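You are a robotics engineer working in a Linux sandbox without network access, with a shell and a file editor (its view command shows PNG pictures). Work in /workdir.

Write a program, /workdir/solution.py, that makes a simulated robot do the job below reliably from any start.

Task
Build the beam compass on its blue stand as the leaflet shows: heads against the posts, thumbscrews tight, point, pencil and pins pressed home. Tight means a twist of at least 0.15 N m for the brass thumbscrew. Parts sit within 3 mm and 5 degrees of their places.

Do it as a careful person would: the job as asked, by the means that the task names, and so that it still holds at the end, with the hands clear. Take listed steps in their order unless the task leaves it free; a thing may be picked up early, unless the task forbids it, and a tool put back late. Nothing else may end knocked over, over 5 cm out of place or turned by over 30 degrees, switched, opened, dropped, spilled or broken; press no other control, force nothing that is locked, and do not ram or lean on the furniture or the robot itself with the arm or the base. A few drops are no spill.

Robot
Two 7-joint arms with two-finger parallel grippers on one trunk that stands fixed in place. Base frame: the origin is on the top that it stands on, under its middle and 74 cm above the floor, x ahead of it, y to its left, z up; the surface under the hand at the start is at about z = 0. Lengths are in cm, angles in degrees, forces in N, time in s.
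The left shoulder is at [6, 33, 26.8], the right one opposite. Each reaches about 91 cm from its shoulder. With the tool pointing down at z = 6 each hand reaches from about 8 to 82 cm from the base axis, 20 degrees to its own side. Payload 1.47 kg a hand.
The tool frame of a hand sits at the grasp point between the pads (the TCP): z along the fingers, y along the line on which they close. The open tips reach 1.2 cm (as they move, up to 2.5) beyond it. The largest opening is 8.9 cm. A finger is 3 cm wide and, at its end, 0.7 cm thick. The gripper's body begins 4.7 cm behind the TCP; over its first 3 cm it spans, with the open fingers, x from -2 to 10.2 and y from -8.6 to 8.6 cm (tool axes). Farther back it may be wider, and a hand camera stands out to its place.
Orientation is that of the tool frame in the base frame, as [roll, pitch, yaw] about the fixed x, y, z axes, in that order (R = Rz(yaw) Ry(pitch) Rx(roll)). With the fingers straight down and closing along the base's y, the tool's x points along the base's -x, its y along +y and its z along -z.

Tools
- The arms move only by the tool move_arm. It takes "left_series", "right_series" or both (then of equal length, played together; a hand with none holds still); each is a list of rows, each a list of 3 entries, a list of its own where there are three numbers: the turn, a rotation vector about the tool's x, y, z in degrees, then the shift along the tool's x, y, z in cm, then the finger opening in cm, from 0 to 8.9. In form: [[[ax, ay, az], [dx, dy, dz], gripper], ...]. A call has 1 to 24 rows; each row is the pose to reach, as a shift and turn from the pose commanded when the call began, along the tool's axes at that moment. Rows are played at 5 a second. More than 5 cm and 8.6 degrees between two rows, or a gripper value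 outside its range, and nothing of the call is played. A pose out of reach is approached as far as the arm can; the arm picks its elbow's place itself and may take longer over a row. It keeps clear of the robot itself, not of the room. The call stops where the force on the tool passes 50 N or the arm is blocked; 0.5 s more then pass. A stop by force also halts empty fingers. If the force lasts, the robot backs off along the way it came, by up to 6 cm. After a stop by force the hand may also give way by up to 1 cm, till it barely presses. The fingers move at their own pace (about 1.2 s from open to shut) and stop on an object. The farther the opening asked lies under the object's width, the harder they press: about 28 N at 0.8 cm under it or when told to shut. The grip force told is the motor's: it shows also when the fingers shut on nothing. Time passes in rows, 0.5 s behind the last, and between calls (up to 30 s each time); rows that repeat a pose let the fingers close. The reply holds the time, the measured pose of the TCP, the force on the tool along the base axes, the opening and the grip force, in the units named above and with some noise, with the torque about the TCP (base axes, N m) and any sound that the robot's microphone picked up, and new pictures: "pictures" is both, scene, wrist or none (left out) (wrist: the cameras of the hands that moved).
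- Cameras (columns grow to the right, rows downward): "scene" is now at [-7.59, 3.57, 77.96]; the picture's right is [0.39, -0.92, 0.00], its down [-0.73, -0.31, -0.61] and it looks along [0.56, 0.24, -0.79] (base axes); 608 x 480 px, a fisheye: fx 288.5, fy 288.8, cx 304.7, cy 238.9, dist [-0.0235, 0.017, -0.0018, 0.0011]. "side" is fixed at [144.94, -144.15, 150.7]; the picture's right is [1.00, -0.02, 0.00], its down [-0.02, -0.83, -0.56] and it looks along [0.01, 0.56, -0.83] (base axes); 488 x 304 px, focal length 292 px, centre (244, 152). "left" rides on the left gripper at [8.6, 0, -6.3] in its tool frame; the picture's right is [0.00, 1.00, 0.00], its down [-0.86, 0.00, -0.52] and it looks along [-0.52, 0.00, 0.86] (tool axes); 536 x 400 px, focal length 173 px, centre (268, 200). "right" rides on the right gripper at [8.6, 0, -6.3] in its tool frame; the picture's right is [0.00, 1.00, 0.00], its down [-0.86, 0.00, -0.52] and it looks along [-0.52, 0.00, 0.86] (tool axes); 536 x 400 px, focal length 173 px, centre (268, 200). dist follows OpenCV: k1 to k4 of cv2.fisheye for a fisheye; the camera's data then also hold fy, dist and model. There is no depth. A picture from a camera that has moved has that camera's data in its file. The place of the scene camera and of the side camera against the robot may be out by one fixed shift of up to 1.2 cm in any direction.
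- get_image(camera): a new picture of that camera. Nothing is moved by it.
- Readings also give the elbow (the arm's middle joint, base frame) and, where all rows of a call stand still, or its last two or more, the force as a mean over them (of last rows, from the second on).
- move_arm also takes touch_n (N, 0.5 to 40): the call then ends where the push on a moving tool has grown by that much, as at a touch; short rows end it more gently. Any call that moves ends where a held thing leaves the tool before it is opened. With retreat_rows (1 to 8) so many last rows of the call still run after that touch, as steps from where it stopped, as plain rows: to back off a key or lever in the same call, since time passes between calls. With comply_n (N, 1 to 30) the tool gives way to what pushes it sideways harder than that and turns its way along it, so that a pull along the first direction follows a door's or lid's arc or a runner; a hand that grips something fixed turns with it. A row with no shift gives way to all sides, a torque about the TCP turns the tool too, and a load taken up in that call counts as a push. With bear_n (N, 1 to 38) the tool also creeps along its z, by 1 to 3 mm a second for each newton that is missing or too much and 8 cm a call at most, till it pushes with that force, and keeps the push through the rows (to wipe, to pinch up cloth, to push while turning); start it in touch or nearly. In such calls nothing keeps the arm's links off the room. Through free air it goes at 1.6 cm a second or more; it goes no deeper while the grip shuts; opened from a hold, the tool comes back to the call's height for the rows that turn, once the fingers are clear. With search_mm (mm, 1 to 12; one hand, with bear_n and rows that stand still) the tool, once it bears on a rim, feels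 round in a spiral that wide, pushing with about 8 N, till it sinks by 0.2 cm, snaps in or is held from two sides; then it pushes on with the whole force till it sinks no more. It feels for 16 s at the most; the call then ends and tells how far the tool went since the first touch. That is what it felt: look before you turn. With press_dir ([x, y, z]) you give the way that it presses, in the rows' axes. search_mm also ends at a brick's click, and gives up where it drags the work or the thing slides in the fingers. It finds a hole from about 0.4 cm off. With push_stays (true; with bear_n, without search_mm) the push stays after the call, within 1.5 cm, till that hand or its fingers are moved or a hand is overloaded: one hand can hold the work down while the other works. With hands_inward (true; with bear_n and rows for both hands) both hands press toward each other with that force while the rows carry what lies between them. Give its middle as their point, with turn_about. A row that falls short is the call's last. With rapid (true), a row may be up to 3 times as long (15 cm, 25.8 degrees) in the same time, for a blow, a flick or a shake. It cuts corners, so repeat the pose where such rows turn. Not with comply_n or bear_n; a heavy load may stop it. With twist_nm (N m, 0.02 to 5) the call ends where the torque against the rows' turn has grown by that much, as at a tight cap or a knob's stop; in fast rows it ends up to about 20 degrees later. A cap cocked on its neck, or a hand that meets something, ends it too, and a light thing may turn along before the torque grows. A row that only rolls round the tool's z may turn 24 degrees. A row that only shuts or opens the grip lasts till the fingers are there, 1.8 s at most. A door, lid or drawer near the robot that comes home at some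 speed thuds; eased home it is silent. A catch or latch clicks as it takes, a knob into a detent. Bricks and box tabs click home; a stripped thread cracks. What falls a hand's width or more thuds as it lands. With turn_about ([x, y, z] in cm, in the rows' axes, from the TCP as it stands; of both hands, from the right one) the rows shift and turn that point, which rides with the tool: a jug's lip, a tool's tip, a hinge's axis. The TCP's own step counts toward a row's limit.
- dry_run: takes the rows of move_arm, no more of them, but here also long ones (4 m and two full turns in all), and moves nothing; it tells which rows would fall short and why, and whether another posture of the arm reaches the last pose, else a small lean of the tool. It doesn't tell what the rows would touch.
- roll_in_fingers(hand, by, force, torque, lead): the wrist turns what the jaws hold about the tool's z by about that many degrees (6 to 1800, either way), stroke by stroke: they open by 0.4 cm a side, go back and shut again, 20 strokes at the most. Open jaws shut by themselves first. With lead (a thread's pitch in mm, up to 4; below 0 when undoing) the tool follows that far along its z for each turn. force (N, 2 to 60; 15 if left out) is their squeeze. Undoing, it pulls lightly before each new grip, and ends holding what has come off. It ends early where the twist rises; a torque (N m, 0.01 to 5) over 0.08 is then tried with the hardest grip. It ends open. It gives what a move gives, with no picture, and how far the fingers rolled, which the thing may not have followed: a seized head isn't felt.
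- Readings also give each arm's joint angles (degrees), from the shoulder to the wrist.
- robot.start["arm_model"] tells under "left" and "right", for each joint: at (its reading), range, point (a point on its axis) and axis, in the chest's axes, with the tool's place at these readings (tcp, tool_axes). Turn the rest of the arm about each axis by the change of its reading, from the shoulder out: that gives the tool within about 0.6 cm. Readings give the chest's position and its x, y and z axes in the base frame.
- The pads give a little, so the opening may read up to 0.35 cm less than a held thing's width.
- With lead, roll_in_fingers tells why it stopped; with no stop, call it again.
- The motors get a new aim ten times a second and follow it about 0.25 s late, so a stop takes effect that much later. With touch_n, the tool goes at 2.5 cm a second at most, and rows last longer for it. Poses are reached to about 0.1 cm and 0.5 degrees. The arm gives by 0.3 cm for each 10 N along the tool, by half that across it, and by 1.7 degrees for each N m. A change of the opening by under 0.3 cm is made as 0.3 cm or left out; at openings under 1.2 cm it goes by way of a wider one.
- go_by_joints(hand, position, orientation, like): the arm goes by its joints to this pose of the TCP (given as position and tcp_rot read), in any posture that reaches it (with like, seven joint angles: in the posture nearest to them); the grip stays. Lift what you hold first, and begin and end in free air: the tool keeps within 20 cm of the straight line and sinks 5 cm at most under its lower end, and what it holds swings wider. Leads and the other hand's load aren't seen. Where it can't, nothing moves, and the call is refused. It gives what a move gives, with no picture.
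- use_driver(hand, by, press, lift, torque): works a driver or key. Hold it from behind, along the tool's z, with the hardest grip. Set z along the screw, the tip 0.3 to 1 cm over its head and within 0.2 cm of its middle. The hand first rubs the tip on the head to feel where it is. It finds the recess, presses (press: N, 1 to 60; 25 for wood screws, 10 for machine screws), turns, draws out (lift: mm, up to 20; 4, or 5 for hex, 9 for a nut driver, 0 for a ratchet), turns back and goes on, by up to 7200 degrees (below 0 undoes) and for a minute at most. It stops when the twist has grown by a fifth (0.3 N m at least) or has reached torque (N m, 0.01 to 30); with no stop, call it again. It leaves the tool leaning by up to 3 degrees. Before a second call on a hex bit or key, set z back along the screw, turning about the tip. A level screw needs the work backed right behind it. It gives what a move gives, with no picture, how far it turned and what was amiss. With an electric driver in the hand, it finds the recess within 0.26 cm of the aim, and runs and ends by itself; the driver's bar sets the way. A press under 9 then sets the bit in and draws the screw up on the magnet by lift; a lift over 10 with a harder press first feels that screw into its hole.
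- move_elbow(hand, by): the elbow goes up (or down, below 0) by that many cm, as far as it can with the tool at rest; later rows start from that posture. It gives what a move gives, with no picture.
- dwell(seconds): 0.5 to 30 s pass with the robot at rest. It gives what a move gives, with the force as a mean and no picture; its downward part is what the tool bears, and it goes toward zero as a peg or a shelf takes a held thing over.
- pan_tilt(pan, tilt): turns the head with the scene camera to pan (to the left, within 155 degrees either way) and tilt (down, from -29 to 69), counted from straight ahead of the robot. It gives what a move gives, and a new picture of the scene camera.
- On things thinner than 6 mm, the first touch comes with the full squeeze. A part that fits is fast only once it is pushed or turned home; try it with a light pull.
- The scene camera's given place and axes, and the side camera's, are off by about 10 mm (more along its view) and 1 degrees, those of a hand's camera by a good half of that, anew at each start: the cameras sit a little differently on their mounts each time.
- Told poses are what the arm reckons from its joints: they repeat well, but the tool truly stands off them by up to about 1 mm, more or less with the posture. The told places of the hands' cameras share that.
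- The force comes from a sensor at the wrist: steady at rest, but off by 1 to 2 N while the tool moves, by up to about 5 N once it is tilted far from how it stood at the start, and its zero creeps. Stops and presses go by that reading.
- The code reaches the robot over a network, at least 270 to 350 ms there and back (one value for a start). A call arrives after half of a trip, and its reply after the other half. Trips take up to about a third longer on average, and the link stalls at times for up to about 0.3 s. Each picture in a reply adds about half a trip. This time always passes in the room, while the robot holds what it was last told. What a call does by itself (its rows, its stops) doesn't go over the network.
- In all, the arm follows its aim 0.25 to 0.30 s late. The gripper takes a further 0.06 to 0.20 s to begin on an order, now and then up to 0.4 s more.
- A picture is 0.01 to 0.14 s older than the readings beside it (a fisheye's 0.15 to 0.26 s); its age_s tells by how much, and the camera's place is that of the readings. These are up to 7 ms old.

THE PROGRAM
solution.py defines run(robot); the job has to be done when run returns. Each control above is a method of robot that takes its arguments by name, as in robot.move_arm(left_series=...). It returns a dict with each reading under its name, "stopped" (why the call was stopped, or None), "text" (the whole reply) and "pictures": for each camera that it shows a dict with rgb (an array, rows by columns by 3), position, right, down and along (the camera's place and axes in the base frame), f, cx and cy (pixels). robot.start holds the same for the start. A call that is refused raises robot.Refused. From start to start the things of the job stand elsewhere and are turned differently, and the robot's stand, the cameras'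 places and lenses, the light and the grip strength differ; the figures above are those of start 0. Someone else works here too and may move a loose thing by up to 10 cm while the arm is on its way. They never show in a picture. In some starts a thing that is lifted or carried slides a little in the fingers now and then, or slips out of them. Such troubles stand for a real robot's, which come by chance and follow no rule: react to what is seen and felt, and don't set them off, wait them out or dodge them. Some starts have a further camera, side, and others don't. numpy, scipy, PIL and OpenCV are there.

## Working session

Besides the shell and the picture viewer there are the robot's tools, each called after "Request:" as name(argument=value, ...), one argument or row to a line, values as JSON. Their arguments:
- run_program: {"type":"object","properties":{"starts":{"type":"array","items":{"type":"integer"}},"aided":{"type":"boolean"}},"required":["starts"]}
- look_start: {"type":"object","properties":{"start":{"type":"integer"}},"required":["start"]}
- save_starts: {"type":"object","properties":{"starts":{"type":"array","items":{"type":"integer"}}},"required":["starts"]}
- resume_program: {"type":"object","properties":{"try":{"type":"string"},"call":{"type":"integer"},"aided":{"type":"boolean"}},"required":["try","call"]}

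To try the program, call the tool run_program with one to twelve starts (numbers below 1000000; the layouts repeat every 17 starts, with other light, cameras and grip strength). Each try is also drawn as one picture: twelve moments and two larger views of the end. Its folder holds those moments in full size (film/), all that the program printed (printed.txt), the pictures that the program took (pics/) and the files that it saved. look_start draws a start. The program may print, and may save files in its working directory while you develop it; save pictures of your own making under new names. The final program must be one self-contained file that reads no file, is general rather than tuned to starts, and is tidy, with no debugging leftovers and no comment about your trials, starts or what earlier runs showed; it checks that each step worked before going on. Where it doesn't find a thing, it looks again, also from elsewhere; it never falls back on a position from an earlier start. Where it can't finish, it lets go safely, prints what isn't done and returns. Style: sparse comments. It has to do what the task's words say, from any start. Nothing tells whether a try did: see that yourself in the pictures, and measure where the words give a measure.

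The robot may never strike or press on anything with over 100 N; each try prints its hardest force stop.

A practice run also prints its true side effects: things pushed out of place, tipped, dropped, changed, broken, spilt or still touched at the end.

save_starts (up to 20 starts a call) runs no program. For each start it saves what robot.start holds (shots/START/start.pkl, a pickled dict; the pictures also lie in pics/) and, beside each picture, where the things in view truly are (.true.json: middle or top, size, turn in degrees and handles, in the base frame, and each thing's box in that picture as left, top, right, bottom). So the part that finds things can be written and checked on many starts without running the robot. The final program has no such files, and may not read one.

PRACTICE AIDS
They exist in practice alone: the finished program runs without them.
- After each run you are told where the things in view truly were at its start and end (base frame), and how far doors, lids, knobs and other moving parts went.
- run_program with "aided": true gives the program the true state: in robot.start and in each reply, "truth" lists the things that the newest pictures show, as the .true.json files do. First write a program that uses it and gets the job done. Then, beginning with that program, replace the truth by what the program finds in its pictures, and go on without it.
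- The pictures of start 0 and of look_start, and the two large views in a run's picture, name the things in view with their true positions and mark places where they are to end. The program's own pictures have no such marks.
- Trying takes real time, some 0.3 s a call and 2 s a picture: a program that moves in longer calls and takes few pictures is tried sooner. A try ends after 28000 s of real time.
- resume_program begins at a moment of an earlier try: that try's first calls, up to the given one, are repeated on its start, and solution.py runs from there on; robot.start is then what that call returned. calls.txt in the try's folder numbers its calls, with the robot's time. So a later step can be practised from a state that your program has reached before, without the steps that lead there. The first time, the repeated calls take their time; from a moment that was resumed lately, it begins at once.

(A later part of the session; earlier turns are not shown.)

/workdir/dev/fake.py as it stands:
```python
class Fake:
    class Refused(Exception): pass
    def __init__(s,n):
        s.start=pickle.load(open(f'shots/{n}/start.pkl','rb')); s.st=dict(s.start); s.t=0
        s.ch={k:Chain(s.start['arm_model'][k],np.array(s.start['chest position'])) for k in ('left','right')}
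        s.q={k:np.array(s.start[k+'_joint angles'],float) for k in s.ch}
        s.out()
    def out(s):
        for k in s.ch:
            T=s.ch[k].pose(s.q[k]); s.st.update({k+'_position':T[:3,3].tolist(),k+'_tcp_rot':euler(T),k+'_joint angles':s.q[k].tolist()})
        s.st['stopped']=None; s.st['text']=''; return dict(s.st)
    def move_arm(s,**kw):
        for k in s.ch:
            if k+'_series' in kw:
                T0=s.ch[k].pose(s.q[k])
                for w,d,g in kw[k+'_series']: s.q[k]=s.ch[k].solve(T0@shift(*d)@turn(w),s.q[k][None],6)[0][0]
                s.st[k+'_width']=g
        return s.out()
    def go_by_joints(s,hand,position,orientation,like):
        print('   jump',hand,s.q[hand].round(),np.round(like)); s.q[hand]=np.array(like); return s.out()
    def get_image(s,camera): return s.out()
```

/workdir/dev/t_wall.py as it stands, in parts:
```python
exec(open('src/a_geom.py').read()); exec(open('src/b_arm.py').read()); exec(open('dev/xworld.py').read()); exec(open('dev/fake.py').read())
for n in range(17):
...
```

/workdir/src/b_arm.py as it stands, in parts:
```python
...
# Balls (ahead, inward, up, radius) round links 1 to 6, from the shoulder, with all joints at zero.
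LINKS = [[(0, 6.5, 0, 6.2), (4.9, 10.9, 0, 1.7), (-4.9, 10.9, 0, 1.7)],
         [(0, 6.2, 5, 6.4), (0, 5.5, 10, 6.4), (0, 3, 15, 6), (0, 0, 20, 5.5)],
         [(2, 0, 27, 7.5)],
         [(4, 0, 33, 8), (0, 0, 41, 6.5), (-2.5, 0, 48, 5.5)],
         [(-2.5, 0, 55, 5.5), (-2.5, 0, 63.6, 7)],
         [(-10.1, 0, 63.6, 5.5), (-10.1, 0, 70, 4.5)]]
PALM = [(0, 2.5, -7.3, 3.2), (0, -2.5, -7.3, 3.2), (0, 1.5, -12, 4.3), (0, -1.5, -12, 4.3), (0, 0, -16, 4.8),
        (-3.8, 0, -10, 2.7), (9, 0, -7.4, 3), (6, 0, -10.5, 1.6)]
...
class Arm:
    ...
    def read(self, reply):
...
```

```bash
cd /workdir; cat src/f_job.py; cat dev/hook.py dev/build.py dev/tr.sh
```

```text
# ---------------------------------------------------------------- the job

BEAM_SEAT, HEAD_SEAT, POST = 6.7, 5.9, 10.45
TAPS = sorted((.15 * (i + j / 2) * X + .13 * j * Y for i in range(-2, 3) for j in range(-2, 3) if abs(i + j) < 3), key=norm)
NUDGES = [.15 * (x * X + z * Z) for x, z in ((0, 0), (0, 1), (0, -1), (1, 0), (-1, 0))]
TWIST = .22


class Job:
    def __init__(self, robot):
        self.robot, self.world = robot, World()
        left, right = (Hand(robot, side, self.world) for side in ('left', 'right'))
        left.other, right.other = right, left
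        self.hands = {'left': left, 'right': right}
        self.beam, self.tight = self.world.parts[0], set()

    def survey(self, hand):
        """Wide pictures of this hand's side, in which the stand is found."""
        world, sign = self.world, hand.sign
        shots = []
        for y, distance, yaw in ((20, 33, 0), (32, 30, 90), (5, 33, 0), (15, 28, 45), (-10, 33, 0)):
            shots += hand.look([view((42, y * sign, 1), distance, yaw * sign, 15)])
            if len(shots) < 2:
                continue
            guesses = [shift(*point[:2]) @ turn(Z * (yaw + spin)) @ shift(-.5)
                       for shot in shots for _, point, yaw in shot.streaks(STAND, 'blue', 30, 9, 2.63, 1) for spin in (90, -90)]
            stands = [fit(STAND, guess, shots, (2, 2, .5, .3, .3, 3), (12, 10, 8, 6, 4, 3, 2)) for guess in guesses]
            if world.stand is not None:
                stands.append(fit(STAND, world.stand, shots, (.5, .5, .3, .3, .3, 1.5)))
            if stands and match(STAND, stand := likeliest(STAND, stands, shots)[0], shots) > .3:
                world.move_stand(upright(stand))
                return shots
        raise Trouble('the stand is not to be seen')

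    def scan(self, hand, shots):
        for part in self.world.parts:
            if part.side == hand.side and not part.mounted:
                score, pose = (self.world.sightings(part, shots) or [(0, None)])[0]
                if score > part.least:
                    part.pose = pose

    def get_bearings(self, hand, _):
        """Learns from the stand how the camera sits on the hand, and finds the things on this side."""
        world, sign = self.world, hand.sign
        hand.park()
        wide = self.survey(hand)
        if world.board is None:
            world.board = world.stand
            guesses = [world.board @ shift(-12.6, y, .9) @ turn(Y * -30) for y in range(-12, 13, 3)]
            world.leaflet = likeliest(LEAFLET, [fit(LEAFLET, guess, wide, (1, 3, .1, .1, 1, 2), (12, 8, 5, 3, 2)) for guess in guesses], wide)[0]
        views = ((4, 24, 0, 10), (6, 22, 90, -5), (3, 22, -90, 0), (9, 20, -120, 55), (5, 22, -45, -15))
        shots = wide + list(hand.look(view(place(world.stand, (.5, y * sign, 3)), distance, yaw * sign, tilt)
                                      for y, distance, yaw, tilt in views))
        stand = world.stand
        for reaches in ((12, 10, 8, 6, 4), (3, 2, 1.5, 1, 1, 1)):
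            stand = fit(STAND, stand, shots, (2, 2, .1, .05, .05, 2), reaches, camera=(1,) * 6)
        if len(shots) < 5 or match(STAND, stand, shots) < .33:
            hand.camera = CAMERA
            raise Trouble('the pictures of the stand do not agree')
        world.stand = upright(stand)
        world.board = upright(fit(BOARD, stand, wide, (.5, .5, .01, .01, .01, .3)))
        self.scan(hand, wide)

    def locate(self, shots, part=None):
        """Measures the stand and a part on it afresh, but for their known heights; tells how well the part matches."""
        stand = fit(STAND, self.world.stand, shots, (.5, .5, .3, .3, .3, 1.5), (6, 4, 3, 2, 1.5, 1, 1))
        if match(STAND, stand, shots) < .2:
            raise Trouble('the stand is not where it was')
        self.world.move_stand(upright(stand))
        if part:
            doubt, seat = ((.1, .3, .15, .7, .3, .3), BEAM_SEAT) if part is self.beam else ((.15, .3, .15, 1, 1, 1), HEAD_SEAT)
            seen = fit(part.shape, shift(z=stand[2, 3]) @ part.pose, shots, doubt, axes=stand)
            part.pose = shift(z=seat - seen[2, 3]) @ seen
            return match(part.shape, seen, shots)

    def on_stand(self, pose):
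        return inverse(self.world.stand) @ pose

    def fingertips(self, y, z, yaw):
        return self.world.stand @ shift(0, y, z + tip(0)) @ down(yaw)

    @contextlib.contextmanager
    def holding(self, hand):
        """The hand presses the beam into its post."""
        at = self.fingertips(6.7 * hand.sign, BEAM_SEAT + 1.8, 90 * hand.sign)
        hand.reach(shift(z=6) @ at, at)
        hand.grip(0)
        try:
            hand.touch(at)
            hand.bear(15, 10, push_stays=True, comply_n=1)
            yield
        finally:
            hand.move(shift(z=7) @ hand.aim, 2.)
            hand.park()

    def seat_beam(self, hand, beam):
        seats = [shift(z=BEAM_SEAT) @ turn(Z * spin) for spin in (0, 180)]
        seat = self.on_stand(hand.fetch(beam, [self.world.stand @ seat for seat in seats], [5 * Z]))

        def at(offset):
            return self.world.stand @ shift(*offset) @ seat @ beam.grip

        def lower(offset):
            hand.go(shift(z=BEAM_SEAT + 2 - hand.carried[2, 3]) @ hand.aim, 1.)
            hand.settle(at(offset + 2 * Z))
            hand.move(at(offset - .6 * Z), cm=.15, hold=0, touch_n=4, comply_n=1.5)
            hand.bear(6, 8, comply_n=1)
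            return hand.carried[2, 3] - BEAM_SEAT

        hand.reach(at(5 * Z), at(0 * Z))
        shots = hand.glance(at(5 * Z))
        self.locate(shots)
        hand.check_grip(shots[-1])
        hand.go(at(3 * Z))
        offset, misses, heights = np.zeros(3), [0, 0], {}
        while (height := lower(offset)) > .2:
            heights[tuple(offset)] = height
            axis = int(height < .9)
            misses[axis] += 1
            if misses[axis] > 4:
                if lower(np.array(min(heights, key=heights.get))) > .9:
                    raise Trouble('it does not go down into the posts')
                break
            offset[axis] = (-1) ** misses[axis] * .2 * math.ceil(misses[axis] / 2)
        hand.release()
        beam.pose = self.world.stand @ seats[0]
        shots = hand.glance(hand.aim @ shift(z=-2))
        if self.locate(shots, beam) < beam.faint or norm(self.on_stand(beam.pose)[:2, 3]) > .3:
            raise Trouble('it does not sit in the posts')
        top = self.fingertips(0, BEAM_SEAT + 1.8, azimuth(hand.pose[:3, 0]) - azimuth(self.world.stand[:3, 0]))
        hand.grip(0)
        height = hand.touch(top)
        hand.go(shift(z=6) @ top)
        if height > .2:
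            raise Trouble('its notch is not over the key')
        beam.mounted = True

    def gap(self, head):
        return self.on_stand(head.pose)[1, 3] * head.sign - POST

    def slide_head(self, hand, head):
        outward = self.world.stand[:3, 1] * head.sign

        def seat():
            return self.beam.pose @ shift(0, POST * head.sign - self.on_stand(self.beam.pose)[1, 3], HEAD_SEAT - BEAM_SEAT)

        def at(out):
            return shift(*out * outward) @ seat() @ head.grip

        def out():
            return (hand.pose - at(0))[:3, 3] @ outward

        def along(goal):
            return shift(*(goal - out()) * outward) @ hand.aim

        if not head.mounted:
            hand.fetch(head, [seat()], [8.2 * outward + 5 * Z, 8.2 * outward])
            hand.reach(shift(z=5) @ at(8.2), at(8.2), at(0))
            with self.holding(hand.other):
                shots = hand.glance(shift(z=4) @ at(8.2))
                hand.check_grip(shots[-1])
                hand.go(at(8.2))
                shots.append(hand.shot())
                self.locate(shots, self.beam)
                hand.check_grip(shots[-1])
                for nudge in NUDGES:
                    hand.settle(shift(*nudge) @ at(7.8))
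                    hand.move(along(5.5), cm=.15, hold=1, touch_n=4)
                    for newtons in (5, 8, 11):
                        if out() > 6:
                            hand.bear(newtons, 8, -outward, comply_n=1)
                    if out() < 6:
                        break
                    hand.move(along(7.8), cm=.3)
                else:
                    raise Trouble('it does not go on to the beam')
                for newtons in (4, 4, 6, 6, 8, 10):
                    if out() > .25:
                        hand.move(along(-.5), cm=.15, hold=1, touch_n=newtons, comply_n=1.5)
                hand.release()
                head.mounted = True
        self.close_gap(hand, head)

    def close_gap(self, hand, head):
        """Looks whether the head touches its post, and pushes it there with the fingertips if not."""
        def beside(out):
            return self.fingertips((POST + 3.1 + out) * head.sign, 8.7, 90 * head.sign)

        for _ in range(3):
            hand.reach(shift(z=7) @ beside(0), beside(0))
            if self.locate(hand.glance(shift(z=7) @ beside(0)), head) < head.faint:
                head.mounted = False
                raise Trouble(f'{head.name} is not on the beam')
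            if self.gap(head) < .15 + .03 * head.tries:
                return
            start = beside(self.gap(head) + .7)
            hand.grip(0)
            hand.go(shift(z=7) @ start)
            with self.holding(hand.other):
                if not hand.move(start, cm=.4, touch_n=4):
                    hand.move(beside(-.5), cm=.1, hold=0, touch_n=4)
                    hand.go(hand.aim @ shift(.7))
                hand.go(shift(z=7) @ hand.aim)
        raise Trouble(f'{head.name} does not reach its post')

    def insert(self, hand, rod):
        goals = [rod.hole @ shift(z=-rod.entry) @ turn(Z * spin) for spin in range(0, 360, 30)]
        spin = inverse(rod.hole) @ hand.fetch(rod, goals, [(rod.entry + 5) * Z]) @ shift(z=rod.entry)

        def at(offset):
            return rod.hole @ shift(*offset) @ spin @ rod.grip

        def depth():
            return -(inverse(rod.hole) @ hand.carried)[2, 3]

        hand.reach(at(5 * Z), at(-rod.entry * Z), at(-rod.entry * Z) @ shift(z=-5))
        with self.holding(hand.other):
            shots = hand.glance(at(4.5 * Z) @ shift(z=-3 * (1 + hand.pose[2, 2])))
            hand.check_grip(shots[-1])
            hand.go(at(4.5 * Z))
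            hand.go(at(1.5 * Z))
            shots.append(hand.shot())
            self.locate(shots, rod.base)
            hand.check_grip(shots[-1])
            hand.snapped = False
            for offset in TAPS:
                hand.settle(at(offset + .6 * Z))
                unloaded = hand.force[2]
                if hand.move(at(offset - .8 * Z), cm=.1, hold=0, touch_n=2.5):
                    if depth() < -.3:
                        raise Trouble('it has slid in the fingers')
                    hand.bear(max(1, rod.push + unloaded), 8)
                if depth() > .27:
                    break
                hand.go(shift(z=.6) @ hand.aim)
            else:
                raise Trouble('it does not find its hole')
            if rod.entry > 1:
                hand.move(at(offset - rod.entry * Z), cm=.3, touch_n=6)
            hand.release()
            rod.mounted = True

    def inspect(self, hand, rod, yaw, spins=()):
        """Looks whether the rod stands in its hole; tells the hand's pose with the fingertips on it once it is home."""
        length = rod.shape.corners[:, 2].max()

        def top():
            x, y, _ = place(rod.pose, length * Z)
            return shift(x, y, rod.hole[2, 3] - rod.home + length + tip(0)) @ down(azimuth(self.world.stand[:3, 0]) + yaw)

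        rise = max(0, (rod.pose - rod.hole)[2, 3] + rod.home - 1)
        hand.reach(shift(z=6 + rise) @ top(), top(), *(top() @ turn(Z * spin) for spin in spins))
        shots = hand.glance(shift(z=6 + rise) @ top())
        self.locate(shots, rod.base)
        depths = -(inverse(rod.hole) @ rod.pose)[2, 3], rod.entry, rod.home
        rod.pose = likeliest(rod.shape, [fit(rod.shape, rod.hole @ shift(z=-depth), shots, (.1, .1, .3, 2, 2, .1))
                                         for depth in depths], shots)[0]
        if match(rod.shape, rod.pose, shots) < max(rod.faint, .2):
            rod.mounted = False
            raise Trouble('it does not stand in its hole')
        return top()

    def wind(self, hand, top, way, strokes):
        """Turns a thumbscrew about a fixed axis, so that its head keeps its place; tells whether it came tight."""
        start, end = (top @ turn(Z * spin * way) @ shift(z=1.05 + spin * way / 1500) for spin in (-75, 75))
        hand.grip(3.8)
        hand.go(shift(z=3) @ start)
        for _ in range(strokes):
            hand.settle(start)
            hand.grip(0)
            if hand.width < 2:
                raise Trouble('the fingers miss it')
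            stopped = hand.move(end, hold=0, **({'twist_nm': TWIST} if way > 0 else {}))
            hand.grip(3.8)
            if stopped:
                break
        hand.go(shift(z=5) @ hand.aim, 2.)
        return 'twist' in str(stopped) or 'torque' in str(stopped)

    def tighten(self, hand, screw):
        head = screw.base
        if not screw.mounted:
            self.insert(hand, screw)
        top = self.inspect(hand, screw, 0, (75, -75))
        if self.gap(head) > .2:
            if screw in self.tight:
                self.wind(hand, top, -1, 2)
                self.tight.remove(screw)
            self.close_gap(hand, head)
            screw.pose = screw.hole @ shift(z=-screw.entry)
            top = self.inspect(hand, screw, 0, (75, -75))
        if self.wind(hand, shift(*-self.gap(head) * head.sign * self.world.stand[:3, 1]) @ top, 1, 16):
            self.tight.add(screw)
        top = self.inspect(hand, screw, 0)
        hand.grip(0)
        height = hand.touch(top)
        hand.go(shift(z=6) @ top)
        if screw not in self.tight or height > .22:
            raise Trouble('it has not come tight')
        if self.gap(head) > .22 + .03 * screw.tries:
            raise Trouble(f'{head.name} has crept from its post')

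    def press(self, hand, rod):
        if not rod.mounted:
            self.insert(hand, rod)
        top = self.inspect(hand, rod, 90 * hand.sign)
        rise = max(0, (rod.pose - rod.hole)[2, 3] + rod.home)
        hand.grip(0)
        hand.go(shift(z=3 + rise) @ top)
        with self.holding(hand.other):
            hand.touch(top, 1 + rise)
            for newtons in (14, 22, 30, 36, 40):
                hand.move(shift(z=-1.8 - (hand.pose - top)[2, 3]) @ hand.aim, cm=.1, hold=0, touch_n=newtons, comply_n=1)
                height = (hand.pose - top)[2, 3]
                if hand.snapped and height < .2:
                    break
            hand.go(shift(z=4) @ hand.aim, 1.)
        self.inspect(hand, rod, 90 * hand.sign)
        if height > .2 or not (hand.snapped or rod.tries):
            raise Trouble('it is not home')

    def attempt(self, step, hand, part):
        for tries in range(7):
            try:
                if tries:
                    hand.other.recover()
                    hand.recover()
                hand.other.park()
                if tries and part:
                    part.tries = tries
                    self.scan(hand, self.survey(hand))
                step(hand, part)
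                return True
            except (Trouble, self.robot.Refused) as trouble:
                print(f'{part.name if part else "getting bearings"}: {trouble}')
        return False

    def withdraw(self):
        for hand in self.hands.values():
            for move in (hand.recover, hand.park):
                with contextlib.suppress(Trouble, self.robot.Refused):
                    move()


def run(robot):
    job = Job(robot)
    parts = job.world.parts
    steps = [job.seat_beam] + [job.slide_head] * 2 + [job.tighten] * 2 + [job.press] * 4
    done = 0
    if all(job.attempt(job.get_bearings, hand, None) for hand in job.hands.values()):
        while done < len(parts) and job.attempt(steps[done], job.hands[parts[done].side], parts[done]):
            done += 1
    job.withdraw()
    print('Not mounted: ' + ', '.join(part.name for part in parts[done:]) if parts[done:] else 'The compass is built.')


# ======== dev instrumentation
import pickle as _pickle, time as _time, sys as _sys, traceback as _tb
np.set_printoptions(suppress=True, precision=2, linewidth=220)
_LOG=[]; _T0=_time.time(); _W={}
import builtins as _b
def _p(*a):
    with open('trace.txt','a') as f: _b.print(*a,file=f)
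def print(*a):
    _b.print(*a); _p('!!',*a)
def _v6(T):
    w,d=step_to(np.eye(4),T); return np.r_[d,w]
def _state(w):
    return dict(stand=w.stand,board=w.board,leaflet=w.leaflet,parts=[(p.pose,p.grip,p.mounted) for p in w.parts])
def _who():
    return '>'.join(f.name for f in _tb.extract_stack()[:-2] if f.name not in ('run','attempt','<module>','inner','<genexpr>') and not f.name.startswith('_') and 'solution' in f.filename)
_shot=Hand.shot
def _shot2(self):
    r={}
    class R:
        def get_image(_,camera): r.update(real.get_image(camera=camera)); return r
    real=self.robot; self.robot=R()
    try: s=_shot(self)
    finally: self.robot=real
    s.n=len(_LOG); s.truth=r.get('truth'); r['time']=self.reply['time']
    pic=dict(r['pictures'][self.side]); pic['rgb']=cv2.imencode('.png',pic['rgb'])[1].tobytes()
    e=dict(tag=_who(),side=self.side,pose=self.pose.copy(),width=self.width,pic=pic,truth=r.get('truth'),camera=self.camera.copy(),world=_state(self.world),time=r['time'],joints=self.joints)
    _LOG.append(1)
    with open('shots.pkl','ab') as f: _pickle.dump(e,f)
    _p('   shot',s.n,self.side[0],'t=%.0f'%r['time'],e['tag']); _W['last']=s
    return s
Hand.shot=_shot2
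_NAMES={id(BEAM):'beam',id(RED_HEAD):'red',id(DARK_HEAD):'dark',id(SCREW):'thumbscrew',id(PIN):'stop pin',id(POINT):'steel',id(PENCIL):'pencil',id(STAND):'compass stand'}
def _err(shape,pose,shots):
    c=place(pose,shape.centre if shape is not STAND else (.5,0,4.6)); ts=[t for s in shots for t in (s.truth or []) if _NAMES.get(id(shape),'?') in t['name']]
    if not ts: return ''
    t=min(ts[::-1],key=lambda t:norm(c-t['centre'])); return 'err %s tilt %s'%(c-t['centre'],t['tilt'])
def _say(tag,shape,pose,shots):
    _p('     ',tag,_NAMES.get(id(shape)),_v6(pose),'m=%.2f'%match(shape,pose,shots),[s.n for s in shots],_err(shape,pose,shots))
_fit=fit
def fit(shape,pose,shots,doubt,*a,**k):
    r=_fit(shape,pose,shots,doubt,*a,**k); who=_sys._getframe(1).f_code.co_name
    if who in ('confirm','check_grip','locate','get_bearings','inspect') and shape not in (LEAFLET,):
        _say(who+' d=%s'%(place(r,shape.centre)-place(pose,shape.centre)),shape,r,shots)
        if k.get('camera'): _p('      camera',_v6(inverse(CAMERA)@shots[0].arm.camera))
    return r
_sight=World.sightings
def _sight2(self,part,shots,*a,**k):
    f=_sight(self,part,shots,*a,**k)
    if f: _say('sight '+' '.join('%.2f'%v for v,_ in f[:4]),part.shape,f[0][1],shots)
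    else: _p('      sight nothing',part.name)
    return f
World.sightings=_sight2
_plan=Hand.plan
def _plan2(self,part,*a):
    t=_time.time(); r=_plan(self,part,*a)
    _p('   plan',part.name,'%.1fs'%(_time.time()-t),None if r is None else ('pick',_v6(r[0]@r[2])[:3],np.array(euler(r[0]@r[2])),'put z',(r[3]@r[2])[:3,2],'x',(r[3]@r[2])[:3,0],'grip',r[2][:3,3])); return r
Hand.plan=_plan2
_play=Arm.play
def _play2(self,poses,**o):
    st=_play(self,poses,**o)
    if o or st:
        _p('     ',self.side[0],_sys._getframe(2).f_code.co_name,{k:v for k,v in o.items() if k!='press_dir'},'off',self.pose[:3,3]-poses[-1][:3,3],'at',self.pose[:3,3],'F',self.force,'w',self.width,*(('M',self.reply[self.side+'_moment'],'spin %.0f'%step_to(self.pose,poses[-1])[0][2]) if 'twist_nm' in o else ()),(st or '')[:0 if st and 'as much as' in st and 'twist_nm' not in o else 130],'TOUCH' if st and 'as much as' in st else '',self.reply.get('heard') or '')
    return st
Arm.play=_play2
_read=Arm.read
def _read2(self,reply):
    r=_read(self,reply)
    if 'fingers rolled' in reply: _p('      roll',reply['fingers rolled'],reply['strokes'],reply['stopped'],self.pose[:3,3],np.array(euler(self.pose)))
    if reply.get('heard'): _p('      HEARD',reply['heard'])
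    return r
Arm.read=_read2
_init=Job.__init__
def _init2(self,robot):
    class R:
        def __getattr__(_,k): return getattr(robot,k)
        def go_by_joints(_,**k):
            try: return robot.go_by_joints(**k)
            except robot.Refused as e: _p('      REFUSED',k['hand'],self.hands[k['hand']].joints,np.array(k['like']),str(e)[:150]); raise
    _init(self,R())
Job.__init__=_init2
_touch=Arm.touch
def _touch2(self,*a,**k):
    r=_touch(self,*a,**k); _p('      felt %.2f'%r,_sys._getframe(1).f_code.co_name); return r
Arm.touch=_touch2
_locate=Job.locate
def _locate2(self,shots,part=None):
    r=_locate(self,shots,part); T={t['name']:t['centre'] for s in shots for t in (s.truth or [])}
    if part and part is not self.beam:
        t=[v for k,v in T.items() if _NAMES[id(part.shape)] in k]
        _p('      gap %.2f'%self.gap(part),'true %.2f'%(abs(t[0][1]-T['compass stand'][1])-POST) if t and 'compass stand' in T else '')
    return r
Job.locate=_locate2
_attempt=Job.attempt
def _attempt2(self,step,hand,part):
    _p('== step',step.__name__,part.name if part else hand.side,'t=%.0f'%hand.reply['time'],'cpu %.0f real %.0f'%(_time.process_time(),_time.time()-_T0))
    return _attempt(self,step,hand,part)
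Job.attempt=_attempt2
import sys,glob
s=''.join(open(f).read() for f in sorted(glob.glob('/workdir/src/*.py')))
for extra in sys.argv[1:]: s+=open(f'/workdir/dev/{extra}.py').read()
open('/workdir/solution.py','w').write(s.rstrip()+'\n'); compile(s,'solution.py','exec'); print(len(s.splitlines()),'lines')
#!/bin/bash
# tr.sh run_start from to
awk "/^== step $2/{p=1;print;next} /^== step/{p=0} p" runs/$1/trace.txt | sed -e "s/'touch_n'/t/; s/'comply_n'/c/; s/'bear_n'/b/; s/array//g; s/  */ /g" | cut -c1-${3:-190}
```

```bash
cd /workdir; cat dev/lab.py dev/t_plan2.py dev/t_arm.py; ls dev runs
```

```text
import pickle,sys,glob,time,types
for f in sorted(glob.glob('/workdir/src/*.py')): exec(compile(open(f).read(),f,'exec'))
np.set_printoptions(suppress=True, precision=2, linewidth=200)
class FArm:
    def __init__(s,side): s.side=side; s.camera=CAMERA; s.board=np.array([.15,-.27,5.]); s.sign=1 if side=='left' else -1
def load(run,start=None):
    d=glob.glob(f'/workdir/runs/{run:03d}_'+('*' if start is None else f'start{start}'))[0]; return pickle.load(open(d+'/log.pkl','rb'))
def mkshot(arms,e,screens=()):
    a=arms[e['side']]; a.pose=e['pose']; a.width=e['width']; return Shot(a,e['pic'],screens)
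def draw(shot,items,scale=3,crop=None,size=None,gain=1.,text=''):
    im=(255*(shot.rgb[...,::-1]/255.)**(1/gain)).astype('u1')
    if size:
        c=shot.pixels(place(items[0][1],items[0][0].centre)) if crop is None else np.array(crop); x0=int(np.clip(c[0]-size[0]/2,0,536-size[0])); y0=int(np.clip(c[1]-size[1]/2,0,400-size[1])); im=im[y0:y0+size[1],x0:x0+size[0]]
    else: x0=y0=0
    im=cv2.resize(im,None,fx=scale,fy=scale,interpolation=cv2.INTER_CUBIC)
    for shape,pose in items:
        P,rate,off,clear,ln=shot.edges(shape,pose,1)
        for uv,o,c in zip(shot.pixels(P),off,clear):
            q=((uv-(x0,y0)+.5)*scale-.5).round().astype(int); g=c*np.exp(-.5*(o/.8)**2)
            if 0<=q[0]<im.shape[1] and 0<=q[1]<im.shape[0]: im[q[1]:q[1]+(1 if scale<3 else 2),q[0]:q[0]+(1 if scale<3 else 2)]=(0,255,0) if g>.35 else (0,255,255) if g>.12 else (255,0,255)
    if text: cv2.putText(im,text,(3,14),0,.45,(255,255,255),1)
    return im
def tile(ims,cols,out='/workdir/d/o.png'):
    h=max(i.shape[0] for i in ims); w=max(i.shape[1] for i in ims); rows=(len(ims)+cols-1)//cols
    o=np.zeros((h*rows,w*cols,3),np.uint8)
    for k,i in enumerate(ims): o[k//cols*h:k//cols*h+i.shape[0],k%cols*w:k%cols*w+i.shape[1]]=i
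    cv2.imwrite(out,o)
def v6(T):
    w,d=step_to(np.eye(4),T); return np.r_[d,w]

def shots_of(run,start):
    d=glob.glob(f'/workdir/runs/{run:03d}_*start{start}')[0]; out=[]
    with open(d+'/shots.pkl','rb') as f:
        while True:
            try: out.append(pickle.load(f))
            except EOFError: return out
def world_of(e):
    w=World(); s=e['world']; w.stand,w.board,w.leaflet=s['stand'],s['board'],s['leaflet']
    for p,(a,b,c) in zip(w.parts,s['parts']): p.pose,p.grip,p.mounted=a,b,c
    return w
_ARMS={}
def reshot(e,w=None):
    w=w or world_of(e); a=_ARMS.setdefault(e['side'],FArm(e['side'])); a.pose,a.width,a.camera=e['pose'],e['width'],e['camera']
    pic=dict(e['pic']); pic['rgb']=cv2.imdecode(np.frombuffer(pic['rgb'],np.uint8),1)
    held=[(p.shape,e['pose']@inverse(p.grip)) for p in w.parts if p.grip is not None and p.side==e['side']]
    s=Shot(a,pic,w.things()+held); s.truth=e['truth']; return s
exec(open('/workdir/dev/fake.py').read())
def setup(n,e):
    f=Fake(n); job=Job(f); w=world_of(e); job.world=w; job.beam=w.parts[0]
    for h in job.hands.values():
        h.world=w; q=h.chain.postures(h.home,h.joints); f.q[h.side]=q[np.abs(q-(80,-30,-55,125,-30,70,50)).sum(1).argmin()]
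    f.q[e['side']]=e['joints'].copy(); r=f.out()
    for h in job.hands.values(): h.read(r)
    return f,job,job.hands[e['side']]
def path_stats(h,q0,q1):
    tr=q0+np.linspace(0,1,41)[:,None]*(q1-q0); P=h.chain.pose(tr)[:,:3,3]; d=P[-1]-P[0]; t=np.clip((P-P[0])@d/(d@d+1e-9),0,1)
    dev=norm(P-P[0]-t[:,None]*d).max(); sink=min(P[0,2],P[-1,2])-P[:,2].min(); B=h.chain.body(tr); bl=h.obstacles()
    room=np.array([clearance(B[:,[k]],bl).min() for k in range(B.shape[1])])
    return 'dev %.1f sink %.1f hand %.1f room'%(dev,sink,clearance(carry(h.chain.pose(tr),hand_balls(h.opening)),bl).min())+str(room.round(1))
exec(open('dev/lab.py').read()); exec(open('dev/fake.py').read())
import json,random
def world_of(n):
    r=Fake(n); job=Job(r); w=job.world; T={}
    for f in glob.glob(f'shots/{n}/**/*.true.json',recursive=True):
        j=json.load(open(f)); j=j if isinstance(j,list) else j.get('things',j)
        for t in j: T[t['name']+('LR'[t['centre'][1]<0] if 'screw' in t['name'] or 'pin' in t['name'] else '')]=t
    yc=T['blue pencil stub']['centre'][1]-23; w.stand=w.board=shift(39,yc,0); w.leaflet=shift(26.5,0,.9)@turn(Y*-30)
    names=['compass beam','dark sliding head','red sliding head','brass thumbscrewR','brass thumbscrewL','steel centre point','blue pencil stub','black stop pinR','black stop pinL']
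    rnd=random.Random(n)
    for p,nm in zip(w.parts,names):
        t=T.get(nm)
        if t is None: t=dict(centre=[44,yc+36*p.sign,1.5],tilt=90,yaw=0)
        if p.shape is BEAM: p.pose=shift(*t['centre'])@turn(Z*(t['yaw']-90))@shift(z=-.9)
        elif not p.round: p.pose=shift(*t['centre'])@turn(Z*(t['yaw']-90))@shift(*-p.shape.centre)
        elif t['tilt']<5: p.pose=w.holder(p)
        else: p.pose=shift(*t['centre'])@turn(Z*rnd.uniform(0,360))@turn(Y*-t['tilt'])@shift(*-p.shape.centre)
    for h in job.hands.values(): h.park()
    return job
if __name__=='__main__':
  for n in map(int,sys.argv[1:]):
    job=world_of(n); w=job.world
    for k,p in enumerate(w.parts):
        h=job.hands[p.side]; t0=time.time()
        if k==0: goals=[w.stand@shift(z=6.7)@turn(Z*s) for s in (0,180)]; off=[5*Z]; end=goals[0]
        elif k<3: goals=[w.stand@shift(0,10.45*p.sign,5.9)]; off=[8.2*Y*p.sign+5*Z,8.2*Y*p.sign]; end=goals[0]
        else: goals=[p.hole@shift(z=-p.entry)@turn(Z*s) for s in range(0,360,30)]; off=[(p.entry+5)*Z]; end=p.hole@shift(z=-p.home)
        r=h.plan(p,goals,off)
        print(n,p.name.ljust(22),'%.1fs'%(time.time()-t0),None if r is None else (np.array(euler(r[0]@r[2])).round(),'put z',(r[3]@r[2])[:3,2],'x',(r[3]@r[2])[:3,0],'grip',r[2][:3,3]))
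        p.pose=end
import sys; sys.path.insert(0,'dev')
from lab import *
D=pickle.load(open(glob.glob('runs/046_start0')[0]+'/arms.pkl','rb')); f=Fake(0)
def proj(p,P):
    L=(P-np.array(p['position']))@np.array([p['right'],p['down'],p['along']]).T
    if 'dist' in p:
        r=norm(L[:,:2]); t=np.arctan2(r,L[:,2]); k=p['dist']; td=t*(1+k[0]*t**2+k[1]*t**4+k[2]*t**6+k[3]*t**8)
        return L[:,:2]/r[:,None]*td[:,None]*p['f']+(p['cx'],p['cy'])
    return L[:,:2]/L[:,2:]*p['f']+(p['cx'],p['cy'])
ims=[]
for side,q,pics in D:
    if side!=sys.argv[1]: continue
    B=f.ch[side].body(q); p=pics[sys.argv[2]]; sc=1.5 if sys.argv[2]=='scene' else 5
    im=cv2.resize(p['rgb'][...,::-1],None,fx=sc,fy=sc,interpolation=cv2.INTER_CUBIC); im=(255*(im/255.)**1.6).astype('u1')
    cols=np.repeat([(255,0,0),(0,160,0),(0,0,255),(255,0,255),(0,140,255),(255,255,0)],[len(l) for l in LINKS],0)
    for b,c in zip(B,cols):
        v=unit(b[:3]-p['position']); u=unit(np.cross(v,Z+.1)); w=np.cross(v,u); a=np.linspace(0,6.3,40)[:,None]
        cv2.polylines(im,[(proj(p,b[:3]+b[3]*(np.cos(a)*u+np.sin(a)*w))*sc).astype('i4')],0,c.tolist(),1)
    if sc==5:
        c=(proj(p,B[:,:3]).mean(0)*sc).astype(int); x0=max(0,c[0]-400); y0=max(0,c[1]-300); im=im[y0:y0+600,x0:x0+800]
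    ims.append(im)
tile(ims,2)
dev:
ba.py
base0.py
build.py
c1.py
cal2.pkl
cal29.pkl
chroma.py
colours.pkl
dims.py
dump.py
ex1.py
ex2.py
ex3.py
ex4.py
ex_arm.py
ex_jam.py
ex_map.py
ex_wall.py
fake.py
hook.py
kin0.py
lab.py
m2.py
meas.py
mk_jam.py
t_arm.py
t_cal.py
t_cal2.py
t_col.py
t_dims.py
t_dims2.py
t_dims3.py
t_dims4.py
t_fp.py
t_loc.py
t_plan.py
t_plan2.py
t_plan3.py
t_stand.py
t_str.py
t_v.py
t_wall.py
tr.sh
up.py
wall.py
x1.py
x10.py
x11.py
x12.py
x13.py
x2.py
x3.py
x4.py
x5.py
x6.py
x7.py
x8.py
x9.py
xworld.py

runs:
002_start1
003_start2
004_start2
005_start2
006_start2
007_start2
008_start2
009_start2
010_start2
011_start2
012_start2
013_start2
014_start2
015_start2
016_start2
017_start19
018_start19
019_start19
020_start19
021_start19
022_start19
023_start19
024_start19
025_start19
026_start19
027_start19
028_start19
029_start0
029_start11
029_start12
029_start3
029_start7
029_start9
030_start0
030_start2
030_start5
031_start0
031_start2
031_start5
032_start0
032_start1
032_start10
032_start11
032_start14
032_start2
032_start3
032_start4
032_start5
032_start6
032_start8
032_start9
033_start9
034_start11
035_start8
036_start4
037_start9
038_start11
039_start8
040_start9
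041_start8
042_start11
043_start9
044_start9
045_start1
045_start11
045_start3
046_start0
```

```bash
cd /workdir; for s in 0 1 2 3 4 5 6 8 9 10 11 14; do echo "--- $s"; cut -c1-200 runs/032_start$s/printed.txt | head -20; done; cat dev/fake.py dev/ex_arm.py; ls runs/032_start0 runs/046_start0
```

```text
--- 0
the dark head: the right arm was stopped: stopped (right hand): the held thing left the tool; the commanded pose is now the measured one
The compass is built.
--- 1
the left thumbscrew: the left arm was stopped: stopped (left hand): the arm was blocked (upper arm on something outside); the commanded pose is now the measured one
The compass is built.
--- 2
the dark head: the right hand was stopped: stopped in row 4 (right hand): the held thing left the tool; the commanded pose is now the measured one
the left pin: it no longer lies where it was seen
The compass is built.
--- 3
The compass is built.
--- 4
the left thumbscrew: no grip suits it
the left thumbscrew: no grip suits it
the left thumbscrew: no grip suits it
the left thumbscrew: no grip suits it
the left thumbscrew: no grip suits it
the left thumbscrew: no grip suits it
the left thumbscrew: no grip suits it
Not mounted: the left thumbscrew, the point, the pencil, the right pin, the left pin
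--- 5
the red head: the red head does not reach its post
the red head: the red head does not reach its post
the red head: the red head does not reach its post
the red head: the red head does not reach its post
the red head: the red head does not reach its post
the red head: the red head does not reach its post
the red head: the red head does not reach its post
Not mounted: the red head, the right thumbscrew, the left thumbscrew, the point, the pencil, the right pin, the left pin
--- 6
the red head: the red head does not reach its post
the red head: the red head does not reach its post
the red head: the red head does not reach its post
the red head: the red head does not reach its post
the red head: the red head does not reach its post
the red head: the red head does not reach its post
the red head: the red head does not reach its post
Not mounted: the red head, the right thumbscrew, the left thumbscrew, the point, the pencil, the right pin, the left pin
--- 8
the beam: the left hand was stopped: stopped in row 4 (left hand): the held thing left the tool; the commanded pose is now the measured one
the dark head: the dark head does not reach its post
the dark head: the dark head does not reach its post
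the dark head: the dark head does not reach its post
the dark head: the dark head does not reach its post
the dark head: the dark head does not reach its post
the dark head: the dark head does not reach its post
the dark head: the dark head does not reach its post
Not mounted: the dark head, the red head, the right thumbscrew, the left thumbscrew, the point, the pencil, the right pin, the left pin
--- 9
the dark head: the dark head does not reach its post
the dark head: the dark head does not reach its post
the dark head: the dark head does not reach its post
the dark head: the dark head does not reach its post
the dark head: the dark head does not reach its post
the dark head: the dark head does not reach its post
the dark head: the dark head does not reach its post
Not mounted: the dark head, the red head, the right thumbscrew, the left thumbscrew, the point, the pencil, the right pin, the left pin
--- 10
the dark head: the dark head does not reach its post
the dark head: the dark head does not reach its post
the dark head: the dark head does not reach its post
the dark head: the dark head does not reach its post
the dark head: the dark head does not reach its post
the dark head: the dark head does not reach its post
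the dark head: the dark head does not reach its post
Not mounted: the dark head, the red head, the right thumbscrew, the left thumbscrew, the point, the pencil, the right pin, the left pin
--- 11
the left thumbscrew: it is not to be seen
the left thumbscrew: the left hand was stopped: stopped in row 8 (left hand): the arm was blocked (forearm on something outside); the commanded pose is now the measured one
the left thumbscrew: it is not to be seen
the left thumbscrew: it is not to be seen
the left thumbscrew: it is not to be seen
the left thumbscrew: it is not to be seen
the left thumbscrew: it is not to be seen
Not mounted: the left thumbscrew, the point, the pencil, the right pin, the left pin
--- 14
the red head: the left arm finds no free way
the red head: the left arm finds no free way
the red head: the left arm finds no free way
the red head: the left arm finds no free way
the red head: the left arm finds no free way
the red head: the left arm finds no free way
the red head: the left arm finds no free way
Not mounted: the red head, the right thumbscrew, the left thumbscrew, the point, the pencil, the right pin, the left pin
class Fake:
    class Refused(Exception): pass
    def __init__(s,n):
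        s.start=pickle.load(open(f'shots/{n}/start.pkl','rb')); s.st=dict(s.start); s.t=0
        s.ch={k:Chain(s.start['arm_model'][k],np.array(s.start['chest position'])) for k in ('left','right')}
        s.q={k:np.array(s.start[k+'_joint angles'],float) for k in s.ch}
        s.out()
    def out(s):
        for k in s.ch:
            T=s.ch[k].pose(s.q[k]); s.st.update({k+'_position':T[:3,3].tolist(),k+'_tcp_rot':euler(T),k+'_joint angles':s.q[k].tolist()})
        s.st['stopped']=None; s.st['text']=''; return dict(s.st)
    def move_arm(s,**kw):
        for k in s.ch:
            if k+'_series' in kw:
                T0=s.ch[k].pose(s.q[k])
                for w,d,g in kw[k+'_series']: s.q[k]=s.ch[k].solve(T0@shift(*d)@turn(w),s.q[k][None],6)[0][0]
                s.st[k+'_width']=g
        return s.out()
    def go_by_joints(s,hand,position,orientation,like):
        print('   jump',hand,s.q[hand].round(),np.round(like)); s.q[hand]=np.array(like); return s.out()
    def get_image(s,camera): return s.out()

import pickle
def run(robot):
    job=Job(robot); out=[]
    for side in ('left','right'):
        h=job.hands[side]; s=h.sign
        h.park()
        for q in ([70,-10,-70,130,-10,60,0],[70,20,-80,120,20,60,0],[100,-30,-60,95,-30,80,0],[60,-40,-60,125,-90,80,0]):
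            q=np.array(q,float); T=h.chain.pose(q)
            try: h.read(robot.go_by_joints(hand=side,position=T[:3,3].tolist(),orientation=euler(T),like=q.tolist()))
            except robot.Refused as e: print('refused',e); continue
            r=robot.pan_tilt(pan=55*s,tilt=45); pics=dict(r['pictures'])
            try: pics.update(robot.get_image(camera='side')['pictures'])
            except Exception as e: print(e)
            out.append((side,h.joints,pics)); print(side,h.joints,h.reply['stopped'])
        h.park()
    pickle.dump(out,open('arms.pkl','wb'))
runs/032_start0:
calls.txt
film
film.png
pics
printed.txt
shots.pkl
solution.py
trace.txt

runs/046_start0:
arms.pkl
calls.txt
film
film.png
pics
printed.txt
solution.py
```

View /workdir/start0/pics/000_scene.png

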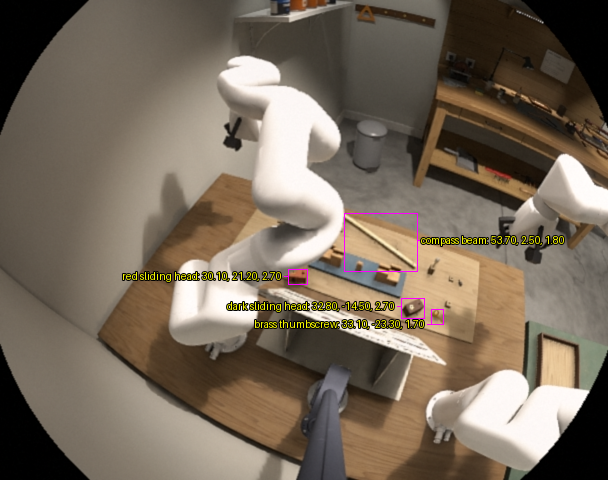

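View /workdir/start0/pics/000_side.png

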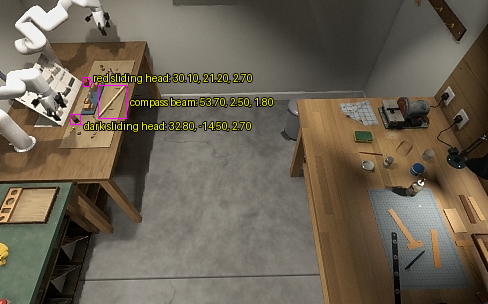

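```bash
cd /workdir; python3 - <<'E'
import re
s=open('src/b_arm.py').read()
old=s[s.index("LINKS = "):s.index("PALM =")]
new='''LINKS = [[(0, 6.5, 0, 6.2), (4.9, 10.9, 0, 1.7), (-4.9, 10.9, 0, 1.7)],
         [(0, 6.2, 5, 6.4), (0, 5.5, 10, 6.4), (0, 3, 15, 6), (0, 0, 20, 5.5)],
         [(1, 0, 25, 6), (5.2, 1.5, 29.3, 5.7)],
         [(5.2, -6.5, 29.3, 5.7), (-2.5, -6, 30, 5.7), (-2.5, -6, 36, 5.5), (-2.5, -3, 42, 5.5), (-2.5, 0, 48, 5.5)],
         [(-2.5, -2, 54, 5.5), (-2.5, -4.5, 59, 5.2), (-2.5, -4.5, 63.6, 5.2)],
         [(-2.5, 2, 63.6, 5.2), (-10.1, 0, 63.6, 5.5), (-10.1, 0, 70, 4.5)]]
'''
open('src/b_arm.py','w').write(s.replace(old,new))
E
python3 dev/t_arm.py left scene
```

```text
(no output)
```

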